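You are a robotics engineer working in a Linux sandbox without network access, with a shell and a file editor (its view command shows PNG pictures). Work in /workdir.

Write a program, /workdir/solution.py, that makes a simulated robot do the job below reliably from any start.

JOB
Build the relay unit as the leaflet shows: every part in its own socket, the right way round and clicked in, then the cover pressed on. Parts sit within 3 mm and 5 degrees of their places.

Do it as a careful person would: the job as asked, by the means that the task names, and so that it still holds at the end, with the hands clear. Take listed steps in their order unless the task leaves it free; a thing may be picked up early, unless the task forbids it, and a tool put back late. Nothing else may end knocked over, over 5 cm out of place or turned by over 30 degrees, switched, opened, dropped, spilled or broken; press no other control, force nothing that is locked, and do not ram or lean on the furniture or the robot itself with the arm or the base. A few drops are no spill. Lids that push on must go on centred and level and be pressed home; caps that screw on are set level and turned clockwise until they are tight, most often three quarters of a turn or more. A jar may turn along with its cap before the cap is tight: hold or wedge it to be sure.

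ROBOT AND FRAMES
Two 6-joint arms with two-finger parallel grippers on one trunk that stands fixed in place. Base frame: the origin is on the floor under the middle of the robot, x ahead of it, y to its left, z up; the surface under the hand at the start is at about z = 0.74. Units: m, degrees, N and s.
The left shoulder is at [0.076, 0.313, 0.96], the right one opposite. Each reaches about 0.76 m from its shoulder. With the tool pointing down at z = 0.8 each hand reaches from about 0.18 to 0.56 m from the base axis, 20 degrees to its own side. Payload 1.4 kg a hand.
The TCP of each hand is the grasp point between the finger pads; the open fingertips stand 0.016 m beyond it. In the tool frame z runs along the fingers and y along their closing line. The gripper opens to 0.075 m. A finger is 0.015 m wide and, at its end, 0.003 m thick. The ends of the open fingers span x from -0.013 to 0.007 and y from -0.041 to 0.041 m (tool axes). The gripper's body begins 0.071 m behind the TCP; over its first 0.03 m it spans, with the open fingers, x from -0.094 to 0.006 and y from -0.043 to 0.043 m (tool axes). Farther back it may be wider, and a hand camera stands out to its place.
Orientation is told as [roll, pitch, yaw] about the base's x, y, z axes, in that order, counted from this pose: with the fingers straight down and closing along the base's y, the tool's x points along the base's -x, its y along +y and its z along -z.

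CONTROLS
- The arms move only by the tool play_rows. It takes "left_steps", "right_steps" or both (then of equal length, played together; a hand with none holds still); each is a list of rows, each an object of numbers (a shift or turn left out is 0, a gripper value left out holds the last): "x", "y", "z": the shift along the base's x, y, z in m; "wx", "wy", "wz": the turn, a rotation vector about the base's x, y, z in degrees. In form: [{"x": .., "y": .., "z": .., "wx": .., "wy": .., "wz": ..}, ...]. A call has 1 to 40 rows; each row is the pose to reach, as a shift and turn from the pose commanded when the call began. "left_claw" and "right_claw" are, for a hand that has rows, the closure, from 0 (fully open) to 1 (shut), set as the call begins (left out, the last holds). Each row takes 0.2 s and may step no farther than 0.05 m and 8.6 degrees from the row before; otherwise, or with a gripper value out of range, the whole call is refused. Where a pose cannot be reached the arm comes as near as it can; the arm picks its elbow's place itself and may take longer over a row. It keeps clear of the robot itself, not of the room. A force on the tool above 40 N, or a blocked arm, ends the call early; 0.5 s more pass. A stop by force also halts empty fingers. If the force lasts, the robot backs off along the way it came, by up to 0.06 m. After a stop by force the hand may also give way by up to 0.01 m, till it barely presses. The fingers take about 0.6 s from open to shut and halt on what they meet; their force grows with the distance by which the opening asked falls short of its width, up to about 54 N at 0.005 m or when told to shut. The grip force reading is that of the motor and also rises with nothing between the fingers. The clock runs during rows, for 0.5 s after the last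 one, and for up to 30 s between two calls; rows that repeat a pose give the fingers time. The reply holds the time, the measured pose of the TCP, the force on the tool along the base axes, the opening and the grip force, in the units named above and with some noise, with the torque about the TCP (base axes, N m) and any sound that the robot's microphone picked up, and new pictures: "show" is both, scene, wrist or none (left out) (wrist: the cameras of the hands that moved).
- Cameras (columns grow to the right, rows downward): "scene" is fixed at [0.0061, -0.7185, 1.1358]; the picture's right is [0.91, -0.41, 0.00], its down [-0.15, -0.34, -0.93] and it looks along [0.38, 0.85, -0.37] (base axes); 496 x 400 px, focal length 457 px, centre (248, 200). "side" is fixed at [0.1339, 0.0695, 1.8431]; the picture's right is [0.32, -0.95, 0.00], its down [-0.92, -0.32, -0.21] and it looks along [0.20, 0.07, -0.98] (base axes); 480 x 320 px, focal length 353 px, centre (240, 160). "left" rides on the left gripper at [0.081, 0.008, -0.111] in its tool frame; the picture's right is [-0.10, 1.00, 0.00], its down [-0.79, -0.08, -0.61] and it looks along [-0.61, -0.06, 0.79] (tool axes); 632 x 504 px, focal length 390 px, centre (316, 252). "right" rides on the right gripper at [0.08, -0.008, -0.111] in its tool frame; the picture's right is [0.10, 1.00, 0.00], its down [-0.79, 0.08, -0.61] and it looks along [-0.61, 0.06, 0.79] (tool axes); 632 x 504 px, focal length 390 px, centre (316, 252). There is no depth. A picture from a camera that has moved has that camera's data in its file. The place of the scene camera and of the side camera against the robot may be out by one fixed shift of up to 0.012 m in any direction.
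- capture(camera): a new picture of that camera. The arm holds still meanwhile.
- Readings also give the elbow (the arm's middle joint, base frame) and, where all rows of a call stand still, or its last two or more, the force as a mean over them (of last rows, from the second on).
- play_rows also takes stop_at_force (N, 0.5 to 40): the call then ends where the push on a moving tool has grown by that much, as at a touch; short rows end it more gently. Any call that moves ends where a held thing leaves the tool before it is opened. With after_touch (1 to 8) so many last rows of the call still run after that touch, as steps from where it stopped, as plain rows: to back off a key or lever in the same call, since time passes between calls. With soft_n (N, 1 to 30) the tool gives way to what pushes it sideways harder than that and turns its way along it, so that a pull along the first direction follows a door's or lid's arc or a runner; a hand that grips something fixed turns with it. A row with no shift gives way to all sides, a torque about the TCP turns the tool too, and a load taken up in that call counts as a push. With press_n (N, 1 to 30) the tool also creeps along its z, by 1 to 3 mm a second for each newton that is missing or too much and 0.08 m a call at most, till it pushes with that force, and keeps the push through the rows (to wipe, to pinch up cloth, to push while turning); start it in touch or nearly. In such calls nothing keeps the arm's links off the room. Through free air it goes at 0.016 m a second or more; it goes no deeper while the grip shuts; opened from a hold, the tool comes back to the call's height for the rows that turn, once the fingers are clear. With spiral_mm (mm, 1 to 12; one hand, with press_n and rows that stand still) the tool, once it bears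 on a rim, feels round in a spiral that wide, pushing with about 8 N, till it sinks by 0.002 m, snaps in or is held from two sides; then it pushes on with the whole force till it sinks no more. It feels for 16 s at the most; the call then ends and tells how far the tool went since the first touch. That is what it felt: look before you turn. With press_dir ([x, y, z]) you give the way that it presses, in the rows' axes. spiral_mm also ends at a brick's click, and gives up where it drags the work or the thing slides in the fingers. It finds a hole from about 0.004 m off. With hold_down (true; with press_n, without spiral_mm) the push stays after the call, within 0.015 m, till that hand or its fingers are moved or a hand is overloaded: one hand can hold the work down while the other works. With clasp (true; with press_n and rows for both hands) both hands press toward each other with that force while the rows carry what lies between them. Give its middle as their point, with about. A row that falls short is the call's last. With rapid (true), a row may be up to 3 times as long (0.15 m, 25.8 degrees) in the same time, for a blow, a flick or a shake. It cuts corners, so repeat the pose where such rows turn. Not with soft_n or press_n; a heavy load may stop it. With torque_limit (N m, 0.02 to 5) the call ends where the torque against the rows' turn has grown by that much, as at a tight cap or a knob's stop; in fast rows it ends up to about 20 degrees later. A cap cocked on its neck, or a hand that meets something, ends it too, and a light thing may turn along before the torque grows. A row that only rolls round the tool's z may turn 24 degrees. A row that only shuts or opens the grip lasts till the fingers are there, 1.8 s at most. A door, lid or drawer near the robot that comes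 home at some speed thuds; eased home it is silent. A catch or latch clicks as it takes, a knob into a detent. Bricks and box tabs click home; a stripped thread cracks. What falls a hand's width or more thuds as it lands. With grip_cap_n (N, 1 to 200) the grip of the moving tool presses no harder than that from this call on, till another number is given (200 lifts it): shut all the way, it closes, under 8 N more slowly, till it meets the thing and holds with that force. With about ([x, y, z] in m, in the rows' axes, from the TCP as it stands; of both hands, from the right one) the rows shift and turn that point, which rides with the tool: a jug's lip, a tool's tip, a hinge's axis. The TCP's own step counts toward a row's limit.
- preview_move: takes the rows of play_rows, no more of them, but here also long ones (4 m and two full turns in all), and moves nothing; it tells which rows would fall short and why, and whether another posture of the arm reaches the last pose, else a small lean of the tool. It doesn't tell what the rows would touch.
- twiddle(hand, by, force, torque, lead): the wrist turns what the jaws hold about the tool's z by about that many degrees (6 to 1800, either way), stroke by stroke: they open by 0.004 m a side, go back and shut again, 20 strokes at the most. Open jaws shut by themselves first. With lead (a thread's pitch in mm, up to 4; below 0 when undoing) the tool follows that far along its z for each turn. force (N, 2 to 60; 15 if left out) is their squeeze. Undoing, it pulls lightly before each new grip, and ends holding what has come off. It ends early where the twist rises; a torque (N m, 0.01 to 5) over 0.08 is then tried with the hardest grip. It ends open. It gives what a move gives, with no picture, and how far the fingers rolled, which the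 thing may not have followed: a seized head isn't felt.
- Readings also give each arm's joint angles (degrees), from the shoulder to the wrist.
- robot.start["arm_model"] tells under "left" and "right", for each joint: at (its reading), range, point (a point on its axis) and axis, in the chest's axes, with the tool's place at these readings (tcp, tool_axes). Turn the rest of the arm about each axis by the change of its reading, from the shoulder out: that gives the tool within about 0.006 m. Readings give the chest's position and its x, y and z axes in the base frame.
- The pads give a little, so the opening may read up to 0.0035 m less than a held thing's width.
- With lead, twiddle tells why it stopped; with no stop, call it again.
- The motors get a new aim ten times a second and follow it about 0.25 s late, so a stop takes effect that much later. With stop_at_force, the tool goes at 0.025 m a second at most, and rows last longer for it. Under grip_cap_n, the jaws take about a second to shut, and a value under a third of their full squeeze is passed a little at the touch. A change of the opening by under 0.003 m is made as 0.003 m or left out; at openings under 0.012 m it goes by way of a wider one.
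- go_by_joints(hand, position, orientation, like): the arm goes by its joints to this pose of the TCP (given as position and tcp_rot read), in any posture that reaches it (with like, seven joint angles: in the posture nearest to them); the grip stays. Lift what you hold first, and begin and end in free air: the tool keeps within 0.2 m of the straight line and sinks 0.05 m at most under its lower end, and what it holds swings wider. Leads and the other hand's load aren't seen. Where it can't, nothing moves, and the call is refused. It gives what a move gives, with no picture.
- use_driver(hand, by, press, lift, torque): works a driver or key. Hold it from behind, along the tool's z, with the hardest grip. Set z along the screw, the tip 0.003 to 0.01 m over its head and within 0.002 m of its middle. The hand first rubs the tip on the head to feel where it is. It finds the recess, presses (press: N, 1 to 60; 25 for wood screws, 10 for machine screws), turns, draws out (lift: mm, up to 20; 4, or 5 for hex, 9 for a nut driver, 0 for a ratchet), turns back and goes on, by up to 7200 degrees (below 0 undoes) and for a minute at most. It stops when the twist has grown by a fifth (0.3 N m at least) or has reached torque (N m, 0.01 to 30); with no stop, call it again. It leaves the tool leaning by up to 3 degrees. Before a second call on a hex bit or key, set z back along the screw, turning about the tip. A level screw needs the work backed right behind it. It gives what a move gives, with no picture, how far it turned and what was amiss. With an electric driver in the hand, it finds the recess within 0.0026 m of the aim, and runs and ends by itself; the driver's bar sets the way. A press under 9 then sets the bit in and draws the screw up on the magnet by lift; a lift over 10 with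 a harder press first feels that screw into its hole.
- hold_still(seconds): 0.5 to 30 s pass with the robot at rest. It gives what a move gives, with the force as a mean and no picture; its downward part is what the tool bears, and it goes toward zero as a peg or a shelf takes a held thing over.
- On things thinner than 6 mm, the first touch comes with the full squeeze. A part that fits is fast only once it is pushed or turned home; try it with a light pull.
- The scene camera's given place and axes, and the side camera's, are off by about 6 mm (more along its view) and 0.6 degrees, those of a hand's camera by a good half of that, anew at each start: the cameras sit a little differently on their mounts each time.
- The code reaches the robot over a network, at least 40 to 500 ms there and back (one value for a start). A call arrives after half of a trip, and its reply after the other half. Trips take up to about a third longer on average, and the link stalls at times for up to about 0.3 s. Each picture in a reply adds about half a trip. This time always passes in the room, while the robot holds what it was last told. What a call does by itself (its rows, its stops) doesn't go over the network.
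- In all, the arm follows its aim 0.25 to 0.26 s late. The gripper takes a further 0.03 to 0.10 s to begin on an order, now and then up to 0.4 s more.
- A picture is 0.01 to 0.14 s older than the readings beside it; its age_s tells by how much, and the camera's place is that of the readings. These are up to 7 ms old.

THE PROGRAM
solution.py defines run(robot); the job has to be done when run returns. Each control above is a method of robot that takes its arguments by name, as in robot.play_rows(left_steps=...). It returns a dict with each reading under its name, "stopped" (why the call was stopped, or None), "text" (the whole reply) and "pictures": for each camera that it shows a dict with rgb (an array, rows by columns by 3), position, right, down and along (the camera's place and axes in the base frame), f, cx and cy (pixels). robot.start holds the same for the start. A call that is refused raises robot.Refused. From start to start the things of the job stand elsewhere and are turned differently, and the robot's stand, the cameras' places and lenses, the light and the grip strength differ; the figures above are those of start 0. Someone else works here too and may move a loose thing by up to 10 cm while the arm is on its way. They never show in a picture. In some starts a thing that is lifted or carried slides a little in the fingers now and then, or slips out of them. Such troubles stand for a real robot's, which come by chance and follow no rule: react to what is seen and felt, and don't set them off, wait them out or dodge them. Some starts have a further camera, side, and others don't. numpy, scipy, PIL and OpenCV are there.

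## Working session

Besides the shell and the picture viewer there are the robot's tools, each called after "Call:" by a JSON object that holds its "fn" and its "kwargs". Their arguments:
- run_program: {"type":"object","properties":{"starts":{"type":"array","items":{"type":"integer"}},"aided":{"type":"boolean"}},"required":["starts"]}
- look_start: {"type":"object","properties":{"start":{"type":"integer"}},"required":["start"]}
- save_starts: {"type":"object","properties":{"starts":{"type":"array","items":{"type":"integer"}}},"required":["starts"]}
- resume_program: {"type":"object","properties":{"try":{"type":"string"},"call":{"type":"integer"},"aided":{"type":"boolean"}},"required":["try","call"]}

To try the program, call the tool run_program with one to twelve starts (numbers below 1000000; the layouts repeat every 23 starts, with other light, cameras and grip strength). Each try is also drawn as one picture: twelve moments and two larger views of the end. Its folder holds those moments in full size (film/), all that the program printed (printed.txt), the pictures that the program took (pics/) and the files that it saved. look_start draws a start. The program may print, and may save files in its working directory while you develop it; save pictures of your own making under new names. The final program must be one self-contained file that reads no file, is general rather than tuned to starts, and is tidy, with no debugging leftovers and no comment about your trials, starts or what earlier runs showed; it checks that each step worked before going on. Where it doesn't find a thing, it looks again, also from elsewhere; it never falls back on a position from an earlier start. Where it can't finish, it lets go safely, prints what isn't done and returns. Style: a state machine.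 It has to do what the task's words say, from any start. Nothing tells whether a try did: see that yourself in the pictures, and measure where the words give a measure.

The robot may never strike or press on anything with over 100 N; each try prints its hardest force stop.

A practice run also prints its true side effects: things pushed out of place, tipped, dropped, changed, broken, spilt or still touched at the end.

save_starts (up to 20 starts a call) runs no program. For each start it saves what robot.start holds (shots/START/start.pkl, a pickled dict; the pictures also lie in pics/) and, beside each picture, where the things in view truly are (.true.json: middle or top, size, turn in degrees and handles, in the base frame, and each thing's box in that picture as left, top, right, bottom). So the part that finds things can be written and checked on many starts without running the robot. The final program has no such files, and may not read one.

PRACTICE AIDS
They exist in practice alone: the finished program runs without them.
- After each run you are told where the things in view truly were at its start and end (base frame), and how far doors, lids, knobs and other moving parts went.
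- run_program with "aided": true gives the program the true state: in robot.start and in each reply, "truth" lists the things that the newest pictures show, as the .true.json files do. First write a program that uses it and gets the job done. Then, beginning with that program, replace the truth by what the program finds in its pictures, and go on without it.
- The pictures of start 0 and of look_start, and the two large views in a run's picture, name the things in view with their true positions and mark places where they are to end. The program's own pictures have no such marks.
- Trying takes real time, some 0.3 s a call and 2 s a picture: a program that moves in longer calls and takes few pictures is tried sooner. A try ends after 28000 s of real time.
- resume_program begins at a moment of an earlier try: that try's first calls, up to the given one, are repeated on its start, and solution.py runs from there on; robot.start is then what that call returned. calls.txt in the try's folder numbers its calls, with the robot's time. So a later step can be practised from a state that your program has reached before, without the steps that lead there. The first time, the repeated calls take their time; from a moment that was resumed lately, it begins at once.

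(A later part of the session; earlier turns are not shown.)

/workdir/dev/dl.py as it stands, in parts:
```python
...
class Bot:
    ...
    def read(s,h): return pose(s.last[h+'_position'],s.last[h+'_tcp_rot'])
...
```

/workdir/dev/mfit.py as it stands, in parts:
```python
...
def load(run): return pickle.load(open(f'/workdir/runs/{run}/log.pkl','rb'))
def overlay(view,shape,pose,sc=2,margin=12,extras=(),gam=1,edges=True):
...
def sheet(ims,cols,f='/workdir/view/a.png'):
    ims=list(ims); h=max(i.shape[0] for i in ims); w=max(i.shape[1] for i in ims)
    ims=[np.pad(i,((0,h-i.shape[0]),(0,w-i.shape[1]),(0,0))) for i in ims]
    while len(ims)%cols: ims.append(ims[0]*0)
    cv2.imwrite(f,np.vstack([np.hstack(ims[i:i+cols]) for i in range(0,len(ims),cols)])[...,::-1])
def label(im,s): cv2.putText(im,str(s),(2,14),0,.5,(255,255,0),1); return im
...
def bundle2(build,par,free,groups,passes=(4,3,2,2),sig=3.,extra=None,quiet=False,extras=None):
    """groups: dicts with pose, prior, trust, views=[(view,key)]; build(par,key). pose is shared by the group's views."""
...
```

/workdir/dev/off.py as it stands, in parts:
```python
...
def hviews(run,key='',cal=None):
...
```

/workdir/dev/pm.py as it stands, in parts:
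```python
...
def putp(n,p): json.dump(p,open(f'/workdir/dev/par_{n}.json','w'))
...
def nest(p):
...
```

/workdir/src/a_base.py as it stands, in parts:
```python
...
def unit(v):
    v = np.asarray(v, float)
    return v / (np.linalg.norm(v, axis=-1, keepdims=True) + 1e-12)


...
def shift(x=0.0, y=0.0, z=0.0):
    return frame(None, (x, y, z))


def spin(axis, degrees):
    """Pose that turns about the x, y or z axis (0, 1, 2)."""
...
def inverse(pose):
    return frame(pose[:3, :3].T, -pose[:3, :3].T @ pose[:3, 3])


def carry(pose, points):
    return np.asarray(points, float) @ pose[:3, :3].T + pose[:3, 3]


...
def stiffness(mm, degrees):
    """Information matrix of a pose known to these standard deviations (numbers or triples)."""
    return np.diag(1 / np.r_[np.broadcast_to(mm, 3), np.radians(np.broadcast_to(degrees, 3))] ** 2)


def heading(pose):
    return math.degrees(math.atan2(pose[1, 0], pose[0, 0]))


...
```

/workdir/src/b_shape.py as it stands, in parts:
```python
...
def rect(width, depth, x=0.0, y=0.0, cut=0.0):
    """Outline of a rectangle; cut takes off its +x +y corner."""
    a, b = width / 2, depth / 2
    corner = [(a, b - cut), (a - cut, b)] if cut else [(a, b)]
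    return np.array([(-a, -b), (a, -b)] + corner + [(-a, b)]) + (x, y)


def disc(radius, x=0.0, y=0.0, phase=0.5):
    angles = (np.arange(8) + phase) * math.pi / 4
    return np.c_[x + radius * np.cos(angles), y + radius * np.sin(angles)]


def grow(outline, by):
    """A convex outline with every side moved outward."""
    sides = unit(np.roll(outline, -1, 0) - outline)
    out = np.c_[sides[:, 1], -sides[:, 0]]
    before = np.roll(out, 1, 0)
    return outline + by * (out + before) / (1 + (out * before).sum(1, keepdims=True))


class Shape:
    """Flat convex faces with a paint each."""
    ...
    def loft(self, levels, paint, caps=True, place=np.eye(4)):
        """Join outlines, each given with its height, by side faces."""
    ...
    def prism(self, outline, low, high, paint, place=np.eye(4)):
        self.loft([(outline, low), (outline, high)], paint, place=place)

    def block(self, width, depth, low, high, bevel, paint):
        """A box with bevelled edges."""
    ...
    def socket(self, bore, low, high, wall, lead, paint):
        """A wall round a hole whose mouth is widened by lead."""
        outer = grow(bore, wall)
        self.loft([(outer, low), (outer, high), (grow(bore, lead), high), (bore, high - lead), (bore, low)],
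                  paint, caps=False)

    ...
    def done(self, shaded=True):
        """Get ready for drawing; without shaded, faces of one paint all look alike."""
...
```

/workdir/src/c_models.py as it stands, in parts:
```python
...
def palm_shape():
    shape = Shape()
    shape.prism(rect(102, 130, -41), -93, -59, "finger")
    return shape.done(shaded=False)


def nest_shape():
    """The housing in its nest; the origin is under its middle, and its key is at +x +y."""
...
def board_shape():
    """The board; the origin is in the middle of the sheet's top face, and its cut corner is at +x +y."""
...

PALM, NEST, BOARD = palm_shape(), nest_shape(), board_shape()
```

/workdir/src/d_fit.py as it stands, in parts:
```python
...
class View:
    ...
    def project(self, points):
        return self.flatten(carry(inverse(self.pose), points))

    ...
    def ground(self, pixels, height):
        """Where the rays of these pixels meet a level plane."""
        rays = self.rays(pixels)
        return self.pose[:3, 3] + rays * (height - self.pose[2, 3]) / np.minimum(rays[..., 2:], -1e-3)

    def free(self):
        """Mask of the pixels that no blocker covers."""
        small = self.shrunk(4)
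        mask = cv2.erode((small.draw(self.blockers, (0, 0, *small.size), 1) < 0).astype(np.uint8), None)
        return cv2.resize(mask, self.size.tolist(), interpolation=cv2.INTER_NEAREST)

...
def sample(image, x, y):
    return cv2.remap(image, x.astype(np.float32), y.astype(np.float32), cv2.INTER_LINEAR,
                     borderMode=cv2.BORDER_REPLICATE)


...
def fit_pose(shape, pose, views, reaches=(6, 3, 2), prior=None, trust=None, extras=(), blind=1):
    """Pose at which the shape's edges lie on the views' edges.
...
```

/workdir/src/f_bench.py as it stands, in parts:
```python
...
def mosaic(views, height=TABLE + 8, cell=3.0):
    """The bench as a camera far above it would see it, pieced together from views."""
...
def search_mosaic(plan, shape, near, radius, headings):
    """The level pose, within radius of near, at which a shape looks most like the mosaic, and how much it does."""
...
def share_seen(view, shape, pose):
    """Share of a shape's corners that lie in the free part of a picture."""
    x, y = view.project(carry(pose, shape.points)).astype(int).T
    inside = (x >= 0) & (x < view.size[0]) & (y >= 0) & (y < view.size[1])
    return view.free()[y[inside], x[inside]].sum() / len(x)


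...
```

View /workdir/view/a.png

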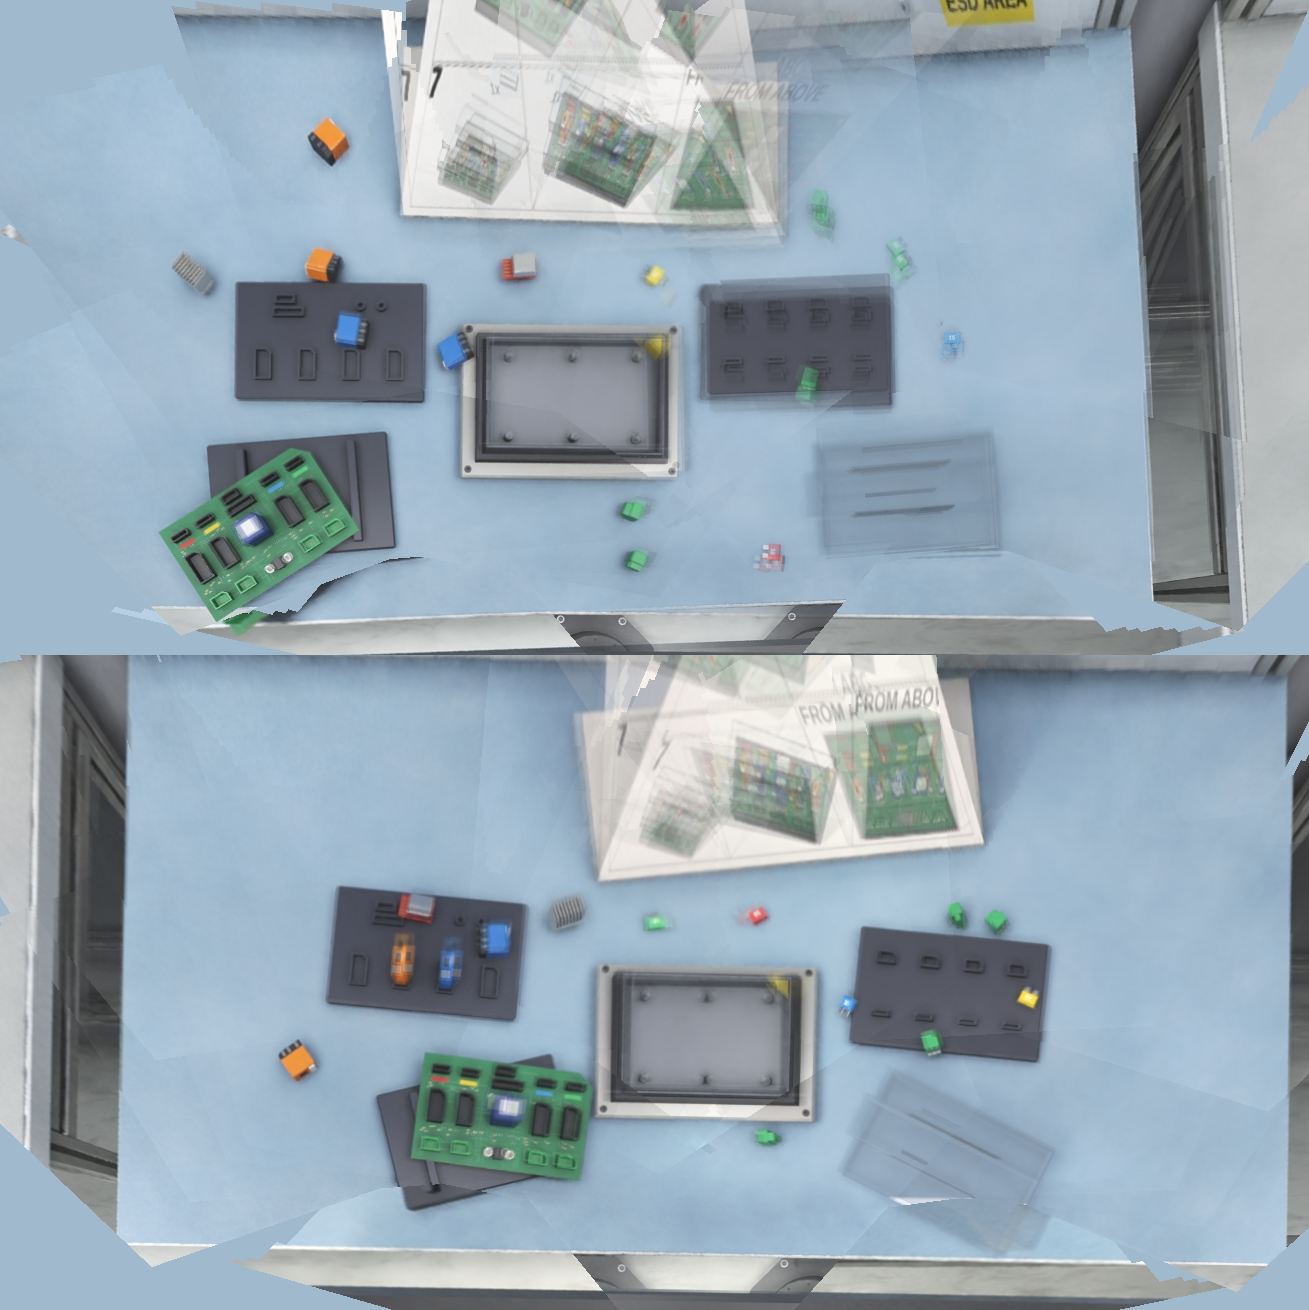

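```bash
cd /workdir/dev; cat > trays.py <<'E'
from off import *
from types import SimpleNamespace as NS
from pm import getp,putp
def slab(s,p): o=rect(p.w,p.d); s.loft([(o,0),(o,p.h-p.b),(grow(o,-p.b),p.h)],'tray')
LT0=dict(w=210,d=130,h=8,b=2,x1=72,x2=24,ry=-24,ph=4,qx=-46,qy=39,sx=44,sy=39)
def ltray(p,k=0):
    p=NS(**p); s=Shape(); slab(s,p)
    for b in [rect(14.2,30,x,p.ry,3.9) for x in(-p.x1,-p.x2,p.x2,p.x1)]+[rect(29.4,5.4,p.qx,p.qy-7),rect(17.4,5.4,p.qx-4,p.qy+7),disc(2.4,p.sx-11.5,p.sy),disc(2.4,p.sx+11.5,p.sy)]: s.socket(b,p.h,p.h+p.ph,2,.5,'pocket')
    return s.done()
RT0=dict(w=210,d=130,h=8,b=2,x1=72,x2=24,fy=-30,by=34,ph=4)
def rtray(p,k=0):
    p=NS(**p); s=Shape(); slab(s,p)
    for x in(-p.x1,-p.x2,p.x2,p.x1):
        for b in(rect(15.5,2.4,x,p.fy),rect(16.1,9,x,p.by,2.8)): s.socket(b,p.h,p.h+p.ph,2,.5,'pocket')
    return s.done()
RS0=dict(w=200,d=130,h=8,b=2,x=62,rw=10,rd=110,rh=16)
def rest(p,k=0):
    p=NS(**p); s=Shape(); slab(s,p)
    for x in(-p.x,p.x): s.prism(rect(p.rw,p.rd,x),p.h,p.rh,'pocket')
    return s.done()
LF0=dict(w=420,y=150,z=270,back=170)
def leaflet(p,k=0):
    p=NS(**p); s=Shape(); s.prism(np.array([(0,0),(p.back,0),(p.y,p.z)]),-p.w/2,p.w/2,'paper',spin(2,90)@spin(0,90)); return s.done()
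def survey(s):
    cal=pickle.load(open(f'cal6_{s}.pkl','rb')); return cal,hviews(f'006_start{s}','',cal)[2:]
E
cat > t14.py <<'E'
from trays import *
G={k:[] for k in('lt','rt','rs','lf')}
for s in range(1,12):
    cal,V=survey(s); plan=mosaic(V); N=cal.marks['nest']; line=[]
    for k,sh,off,rad,hs in(('lt',ltray(LT0),(-275,55),70,range(-102,-77,3)),('rt',rtray(RT0),(260,50),70,range(-102,-77,3)),('rs',rest(RS0),(-290,-120),70,range(-114,-65,4)),('lf',leaflet(dict(LF0,y=60,z=1,back=61)),(0,200),110,range(-105,-74,3))):
        pose,sc=search_mosaic(plan,sh,np.r_[N[0,3]+off[1],N[1,3]-off[0],740],rad,hs); line.append(f'{k} {sc:.2f} {pose[0,3]-N[0,3]:.0f},{pose[1,3]-N[1,3]:.0f},{heading(pose):.0f}')
        if k=='lf': sh=leaflet(LF0)
        if s in(1,4,5,7,8,11):
          for v in sorted(V,key=lambda v:-share_seen(v,sh,pose))[:2]:
            f=fit_pose(sh,pose,[v],(12,6,3),trust=stiffness([10,10,3],[1,1,4])); G[k].append(dict(views=[(v,0)],pose=f.pose,prior=pose,trust=stiffness([10,10,2],[.4,.4,4]),q=f.quality))
    print(s,*line,sep=' | ')
ims=[]
for k,b,P in(('lt',ltray,LT0),('rt',rtray,RT0),('rs',rest,RS0),('lf',leaflet,LF0)):
    par=bundle2(b,P,list(P),G[k],(12,8,4,3,2) if k=='lf' else (6,4,3,2),sig=20 if k=='lf' else 2.); putp(k,par); g=max(G[k],key=lambda g:g['q']); ims.append(overlay(g['views'][0][0],b(par),g['pose'],1 if k=='lf' else 2,gam=.7)[:480,:630]); print(np.array([g['q'] for g in G[k]]))
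sheet(ims,2)
E
time python t14.py
```

```text
1 | lt 0.95 97,308,-96 | rt 0.93 50,-269,-96 | rs 0.76 -99,248,-74 | lf 0.41 311,-57,-75
2 | lt 0.86 64,257,-87 | rt 0.95 56,-269,-90 | rs 0.82 -102,269,-90 | lf 0.34 110,60,-99
3 | lt 0.86 52,287,-81 | rt 0.95 83,-296,-87 | rs 0.62 -150,293,-102 | lf 0.40 308,111,-78
4 | lt 0.77 43,272,-93 | rt 0.96 53,-266,-90 | rs 0.67 -123,287,-94 | lf 0.33 305,18,-96
5 | lt 0.90 52,278,-96 | rt 0.98 59,-263,-90 | rs 0.71 -132,278,-82 | lf 0.37 92,57,-96
6 | lt 0.86 70,266,-93 | rt 0.96 53,-266,-93 | rs 0.63 -117,263,-110 | lf 0.38 305,3,-81
7 | lt 0.92 64,266,-90 | rt 0.97 53,-272,-90 | rs 0.78 -105,284,-98 | lf 0.36 98,-57,-84
8 | lt 0.92 61,266,-90 | rt 0.97 62,-269,-90 | rs 0.68 -132,290,-110 | lf 0.48 311,-3,-84
9 | lt 0.91 49,266,-87 | rt 0.97 29,-311,-87 | rs 0.78 -159,284,-90 | lf 0.36 194,-24,-90
10 | lt 0.94 58,266,-90 | rt 0.94 101,-245,-87 | rs 0.68 -111,302,-94 | lf 0.35 185,72,-90
11 | lt 0.92 55,269,-90 | rt 0.97 71,-284,-90 | rs 0.80 -108,305,-90 | lf 0.36 311,66,-78
w=211.24(±0.3) d=130.74(±0.2) h=5.64 b=1.33 x1=72.49 x2=24.16 ry=-28.12 ph=2.91 qx=-45.64 qy=36.37 sx=45.23(±0.2) sy=36.24 | rms px 0.27 q 0.76 
[0.76 0.77 0.74 0.74 0.68 0.69 0.75 0.78 0.84 0.82 0.82 0.79]
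w=210.93(±0.3) d=130.52(±0.2) h=5.33 b=0.99 x1=72.52 x2=24.24 fy=-31.50 by=30.49 ph=3.99 | rms px 0.28 q 0.84 
[0.79 0.77 0.83 0.81 0.86 0.87 0.85 0.83 0.86 0.85 0.86 0.83]
w=200.72(±0.4) d=130.25(±0.3) h=5.43(±0.2) b=1.74 x=62.03 rw=14.29 rd=110.03(±0.3) rh=15.84(±0.3) | rms px 0.27 q 0.57 
[0.62 0.6  0.68 0.66 0.49 0.49 0.7  0.7  0.26 0.23 0.72 0.72]
w=424.58(±1.9) y=153.68(±7.8) z=269.33(±13.4) back=169.60(±2.9) | rms px 0.40 q 0.43 
[0.15 0.16 0.79 0.3  0.55 0.58 0.36 0.62 0.85 0.17 0.43 0.14]
real	0m19.579s
user	0m19.258s
sys	0m0.311s
```

View /workdir/view/a.png

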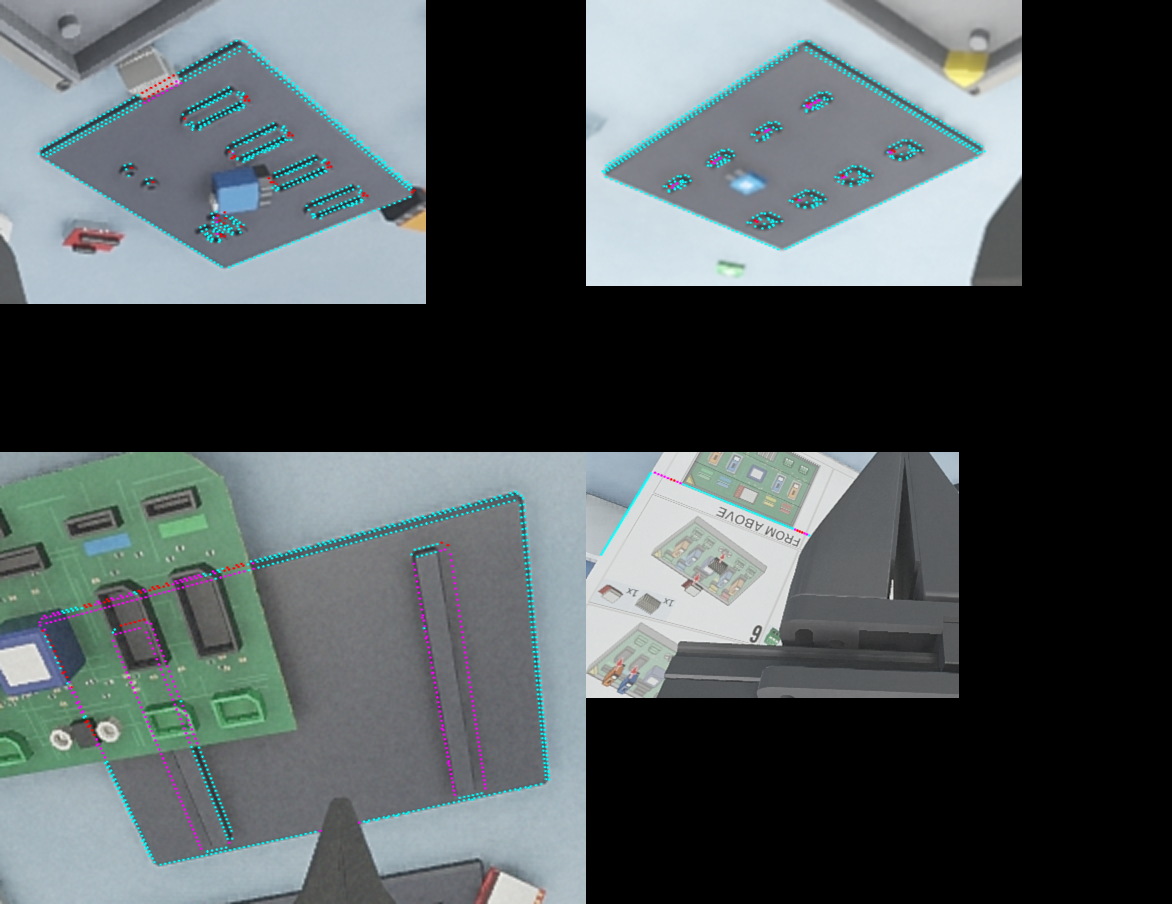

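```bash
cd /workdir; python - <<'E'
s=open('/workdir/src/c_models.py').read()
s=s.replace('''PALM, NEST, BOARD = palm_shape(), nest_shape(), board_shape()
''','''def tray_shape(width, pockets=(), ribs=()):
    shape = Shape()
    shape.block(width, 130.4, 0, 8, 1.7, "tray")
    for bore in pockets:
        shape.socket(bore, 8, 11.5, 2, 0.5, "pocket")
    for x in ribs:
        shape.prism(rect(10, 110, x), 8, 16, "pocket")
    return shape.done()


PALM, NEST, BOARD = palm_shape(), nest_shape(), board_shape()
TRAY_COLUMNS = (-72, -24, 24, 72)
LEFT_TRAY = tray_shape(210.4, [rect(14.2, 30, x, -28, 3.9) for x in TRAY_COLUMNS] + [
    rect(29.4, 5.4, -45, 29), rect(17.4, 5.4, -49, 43), disc(2.4, 33.5, 36), disc(2.4, 56.5, 36)])
RIGHT_TRAY = tray_shape(210.4, [rect(15.5, 2.4, x, -31) for x in TRAY_COLUMNS]
                        + [rect(16.1, 9, x, 30, 2.8) for x in TRAY_COLUMNS])
REST = tray_shape(200.4, ribs=(-62, 62))
''')
open('/workdir/src/c_models.py','w').write(s)
E
cat >> src/f_bench.py <<'E'


def largest_patch(mask, opening=3):
    """Columns and rows of the largest connected part of a mask."""
    mask = cv2.morphologyEx(mask.astype(np.uint8), cv2.MORPH_OPEN, np.ones((opening, opening)))
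    count, labels, stats, _ = cv2.connectedComponentsWithStats(mask)
    if count < 2:
        return np.zeros((0, 2))
    return np.argwhere(labels == 1 + stats[1:, cv2.CC_STAT_AREA].argmax())[:, ::-1]


def find_leaflet(plan, nest):
    """Pose of the middle of the leaflet's foot, with y pointing away from the robot, or None."""
    red, _, blue = np.moveaxis(plan.smooth, -1, 0)
    x, y = np.moveaxis(plan.ground(np.stack(np.meshgrid(*map(np.arange, plan.size)), -1), TABLE)[..., :2], -1, 0)
    ahead = (x > nest[0, 3] + 110) & (x < nest[0, 3] + 290) & (np.abs(y - nest[1, 3]) < 380)
    columns, rows = largest_patch(ahead & (red > 170) & (blue - red < 22)).astype(int).T
    if len(set(columns)) < 80:
        return None
    edge = np.array([(x[row, column], y[row, column]) for column in set(columns) for row in [rows[columns == column].max()]])
    lines = [(np.sum(np.abs((edge - point) @ (math.cos(a), math.sin(a))) < 4), a, *point)
             for a in np.radians(np.arange(-20, 21)) for point in edge[::5]]
    _, angle, *point = max(lines)
    pose = shift(*point, TABLE) @ spin(2, math.degrees(angle) - 90)
    along, off, _ = carry(inverse(pose), np.c_[edge, edge[:, 0]]).T
    foot = along[np.abs(off) < 6]
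    return pose @ shift((foot.min() + foot.max()) / 2, np.median(off[np.abs(off) < 6]))
E
cd dev; cat > t14.py <<'E'
from trays import *
G=[]; PL={}
for s in range(1,12):
    cal,V=survey(s); plan=mosaic(V,TABLE); N=cal.marks['nest']; pose=find_leaflet(plan,N); PL[s]=pose,V
    print(s,(pose[:2,3]-N[:2,3]).round(),round(heading(pose)),end=' | ')
    for v in V:
        px=v.project(carry(pose,[[-210,0,0],[210,0,0]]))
        if ((px>30)&(px<(600,300))).all(1).any(): G.append(dict(views=[(v,0)],pose=pose,prior=pose,trust=stiffness([4,4,1.5],[.2,.2,1])))
par=bundle2(leaflet,LF0,['w','y'],G,(24,12,6,6,3,2),sig=30); print(np.array([g.get('q',0) for g in G]))
ims=[]
for s,(pose,V) in PL.items():
    u,w=np.meshgrid(np.arange(-215,215,1.),np.arange(215,-5,-1.)); d=unit([0,par['y'],par['z']]); P=carry(pose,u[...,None]*[1,0,0]+w[...,None]*d); out=np.zeros(u.shape+(3,),'u1'); best=np.zeros(u.shape)
    for v in V:
        px=v.project(P).astype('f4'); m=cv2.remap(v.free(),px[...,0],px[...,1],0)/np.linalg.norm(P-v.pose[:3,3],axis=2); out[m>best]=sample(v.rgb,px[...,0],px[...,1])[m>best]; best=np.maximum(m,best)
    ims.append(label(out,s))
sheet(ims,3)
E
time python t14.py
```

```text
1 [206. -92.] -84 | 2 [225.  22.] -95 | 3 [191.  81.] -91 | 4 [190.  41.] -102 | 5 [210.  14.] -94 | 6 [191.  -6.] -92 | 7 [219.  -7.] -92 | 8 [196.   0.] -89 | 9 [220. -31.] -81 | 10 [197. -59.] -89 | 11 [200.  17.] -89 | w=422.44(±0.7) y=152.68(±0.5) | rms px 0.19 q 0.82 
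[0.88 0.91 0.89 0.77 0.8  0.82 0.91 0.72 0.83 0.87 0.72 0.79 0.92 0.7  0.84 0.9  0.81 0.72 0.82 0.8  0.91 0.79 0.88 0.9  0.73 0.92 0.92 0.9  0.88 0.8  0.91 0.6  0.87
 0.52 0.9  0.86 0.81 0.81 0.9  0.83 0.82 0.83 0.53 0.92 0.79 0.78 0.77 0.72 0.88 0.78 0.9  0.88 0.78 0.91]
real	0m13.693s
user	0m12.991s
sys	0m0.788s
```

View /workdir/view/a.png

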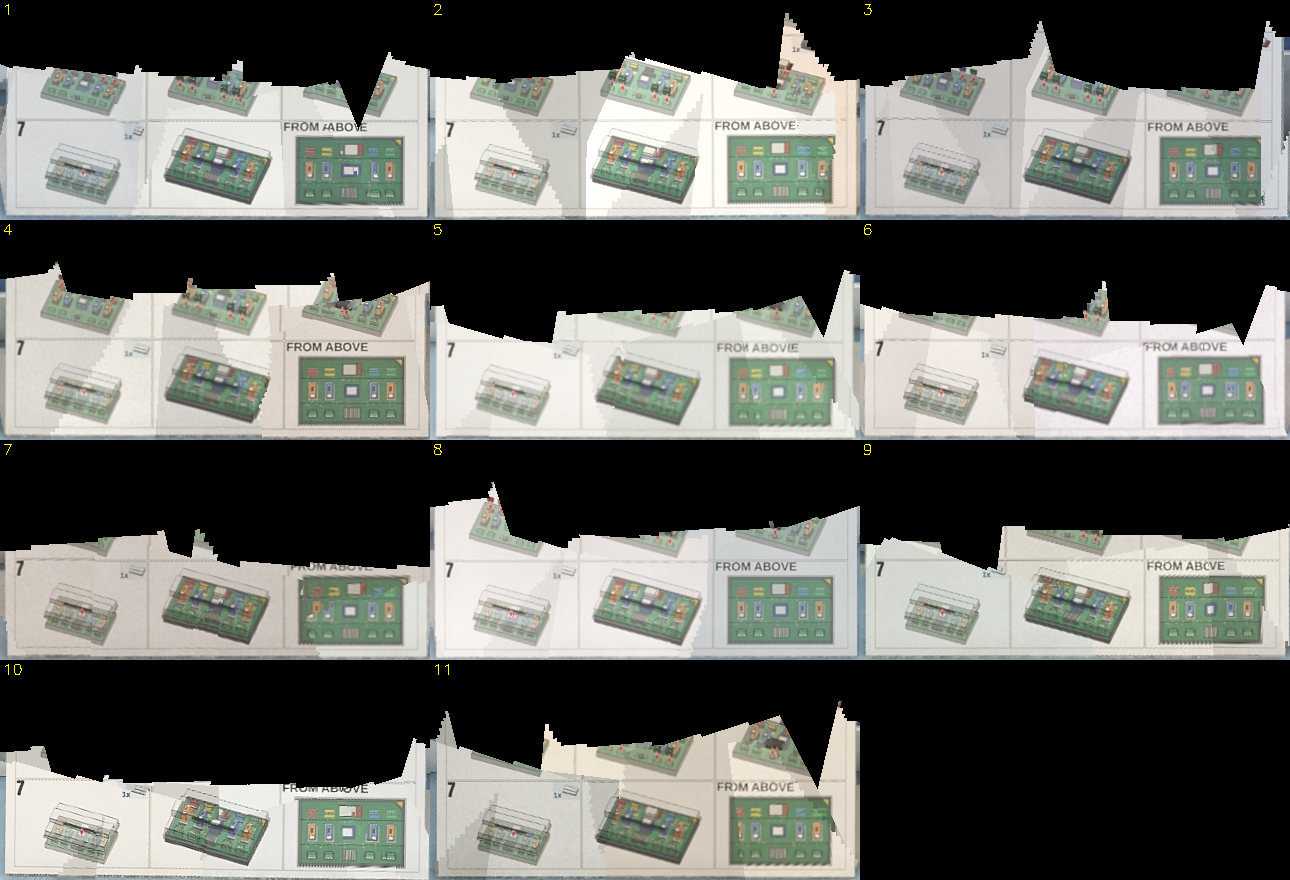

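```bash
cd /workdir; ls; wc -l src/*.py dev/*.py; cat src/a_base.py src/b_shape.py
```

```text
dev
pics
runs
shots
solution.py
src
start0
tools
view
  108 src/a_base.py
   92 src/b_shape.py
   95 src/c_models.py
  267 src/d_fit.py
  144 src/e_arm.py
   95 src/f_bench.py
   22 dev/crops.py
   95 dev/dl.py
   23 dev/k0.py
   20 dev/kin.py
   99 dev/mfit.py
   19 dev/off.py
   23 dev/ortho.py
   39 dev/parts.py
  100 dev/pm.py
    7 dev/t1.py
    9 dev/t10.py
   12 dev/t11.py
    9 dev/t12.py
   18 dev/t13.py
   16 dev/t14.py
   37 dev/t2.py
   10 dev/t3.py
   11 dev/t4.py
   16 dev/t5.py
   17 dev/t6.py
   11 dev/t7.py
   26 dev/t8.py
   17 dev/t9.py
   25 dev/trays.py
 1482 total
import functools
import itertools
import math

import cv2
import numpy as np
from numpy.lib.stride_tricks import sliding_window_view

cv2.setNumThreads(1)

# ----------------------------------------------------------------------------- frames (mm, degrees)

TABLE = 740.0
UP = np.array([0.0, 0.0, 1.0])
SIDE = {"left": 1, "right": -1}
OTHER = {"left": "right", "right": "left"}


def unit(v):
    v = np.asarray(v, float)
    return v / (np.linalg.norm(v, axis=-1, keepdims=True) + 1e-12)


def turn(vector):
    """Rotation matrix of a rotation vector in radians."""
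    return cv2.Rodrigues(np.asarray(vector, float))[0]


def turn_of(rot):
    """Rotation vector, in radians, of a rotation matrix."""
    skew = 0.5 * np.array([rot[2, 1] - rot[1, 2], rot[0, 2] - rot[2, 0], rot[1, 0] - rot[0, 1]])
    sine, cosine = np.linalg.norm(skew), 0.5 * (rot[0, 0] + rot[1, 1] + rot[2, 2] - 1)
    if cosine < -0.99:
        return cv2.Rodrigues(np.ascontiguousarray(rot[:3, :3]))[0].ravel()
    return skew * (math.atan2(sine, cosine) / sine if sine > 1e-9 else 1.0)


def frame(rot=None, at=None):
    pose = np.eye(4)
    if rot is not None:
        pose[:3, :3] = rot
    if at is not None:
        pose[:3, 3] = at
    return pose


def shift(x=0.0, y=0.0, z=0.0):
    return frame(None, (x, y, z))


def spin(axis, degrees):
    """Pose that turns about the x, y or z axis (0, 1, 2)."""
    c, s = math.cos(math.radians(degrees)), math.sin(math.radians(degrees))
    i, j = (axis + 1) % 3, (axis + 2) % 3
    pose = np.eye(4)
    pose[i, i], pose[i, j], pose[j, i], pose[j, j] = c, -s, s, c
    return pose


def inverse(pose):
    return frame(pose[:3, :3].T, -pose[:3, :3].T @ pose[:3, 3])


def carry(pose, points):
    return np.asarray(points, float) @ pose[:3, :3].T + pose[:3, 3]


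def nudge(pose, step):
    """The pose after a small step (shift, turn in radians) along and about its own axes."""
    return pose @ frame(turn(step[3:]), step[:3])


def step_to(pose, goal):
    """The step that nudges pose to goal."""
    rest = inverse(pose) @ goal
    return np.r_[rest[:3, 3], turn_of(rest)]


def apart(pose, goal):
    """Distance and angle between two poses."""
    step = step_to(pose, goal)
    return np.linalg.norm(step[:3]), math.degrees(np.linalg.norm(step[3:]))


def blend(pose, goal, share):
    return nudge(pose, step_to(pose, goal) * share)


def step_map(pose):
    """Matrix that turns a step of the frame A into the same motion as a step of A @ pose."""
    back, (x, y, z) = pose[:3, :3].T, pose[:3, 3]
    out = np.zeros((6, 6))
    out[:3, :3] = out[3:, 3:] = back
    out[:3, 3:] = -back @ np.array([[0, -z, y], [z, 0, -x], [-y, x, 0]])
    return out


def stiffness(mm, degrees):
    """Information matrix of a pose known to these standard deviations (numbers or triples)."""
    return np.diag(1 / np.r_[np.broadcast_to(mm, 3), np.radians(np.broadcast_to(degrees, 3))] ** 2)


def heading(pose):
    return math.degrees(math.atan2(pose[1, 0], pose[0, 0]))


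def slant(pose):
    return math.degrees(math.acos(np.clip(pose[2, 2], -1, 1)))
from a_base import *

# ----------------------------------------------------------------------------- shapes


def rect(width, depth, x=0.0, y=0.0, cut=0.0):
    """Outline of a rectangle; cut takes off its +x +y corner."""
    a, b = width / 2, depth / 2
    corner = [(a, b - cut), (a - cut, b)] if cut else [(a, b)]
    return np.array([(-a, -b), (a, -b)] + corner + [(-a, b)]) + (x, y)


def disc(radius, x=0.0, y=0.0, phase=0.5):
    angles = (np.arange(8) + phase) * math.pi / 4
    return np.c_[x + radius * np.cos(angles), y + radius * np.sin(angles)]


def grow(outline, by):
    """A convex outline with every side moved outward."""
    sides = unit(np.roll(outline, -1, 0) - outline)
    out = np.c_[sides[:, 1], -sides[:, 0]]
    before = np.roll(out, 1, 0)
    return outline + by * (out + before) / (1 + (out * before).sum(1, keepdims=True))


class Shape:
    """Flat convex faces with a paint each."""

    def __init__(self):
        self.polygons, self.paints = [], []

    def face(self, points, paint):
        points = np.asarray(points, float)
        self.polygons.append(points[np.minimum(np.arange(8), len(points) - 1)])
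        self.paints.append(paint)

    def patch(self, outline, z, paint, place=np.eye(4)):
        """A printed mark: a face that lies just above the plane z."""
        self.face(carry(place, np.c_[outline, np.full(len(outline), z + 0.03)]), paint)

    def loft(self, levels, paint, caps=True, place=np.eye(4)):
        """Join outlines, each given with its height, by side faces."""
        rings = [carry(place, np.c_[outline, np.full(len(outline), z)]) for outline, z in levels]
        for low, high in zip(rings, rings[1:]):
            for i in range(len(low)):
                self.face([low[i - 1], low[i], high[i], high[i - 1]], paint)
        if caps:
            self.face(rings[0][::-1], paint)
            self.face(rings[-1], paint)

    def prism(self, outline, low, high, paint, place=np.eye(4)):
        self.loft([(outline, low), (outline, high)], paint, place=place)

    def block(self, width, depth, low, high, bevel, paint):
        """A box with bevelled edges."""
        def ring(a, b, cut):
            half = np.array([(cut - a, -b), (a - cut, -b), (a, cut - b), (a, b - cut)])
            return np.r_[half, -half]

        inner, outer = ring(width / 2 - bevel, depth / 2 - bevel, 0.02), ring(width / 2, depth / 2, bevel)
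        self.loft([(inner, low), (outer, low + bevel), (outer, high - bevel), (inner, high)], paint)

    def socket(self, bore, low, high, wall, lead, paint):
        """A wall round a hole whose mouth is widened by lead."""
        outer = grow(bore, wall)
        self.loft([(outer, low), (outer, high), (grow(bore, lead), high), (bore, high - lead), (bore, low)],
                  paint, caps=False)

    def add(self, other, place=np.eye(4)):
        self.polygons += [carry(place, polygon) for polygon in other.polygons]
        self.paints += other.paints
        return self

    def done(self, shaded=True):
        """Get ready for drawing; without shaded, faces of one paint all look alike."""
        self.corners = np.array(self.polygons)
        after = np.roll(self.corners, -1, 1)
        self.normals = unit(np.cross(self.corners, after).sum(1))
        keys = [(paint, *np.round(normal * 4 * shaded).astype(int)) for paint, normal in zip(self.paints, self.normals)]
        names = list(dict.fromkeys(keys))
        self.group = np.array([names.index(key) for key in keys])
        self.group_paint = [name[0] for name in names]
        self.group_normal = self.normals[[keys.index(name) for name in names]]
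        real = np.linalg.norm(after - self.corners, axis=2) > 1e-6
        self.edge_face = np.nonzero(real)[0]
        self.edge_from, self.edge_to = self.corners[real], after[real]
        middles = np.round((self.edge_from + self.edge_to) * 10).astype(int)
        self.edge_name = np.unique(middles, axis=0, return_inverse=True)[1].ravel()
        self.points = np.unique(np.round(self.edge_from, 2), axis=0)
        self.low, self.high = self.points.min(0), self.points.max(0)
        self.middle = (self.low + self.high) / 2
        return self
```

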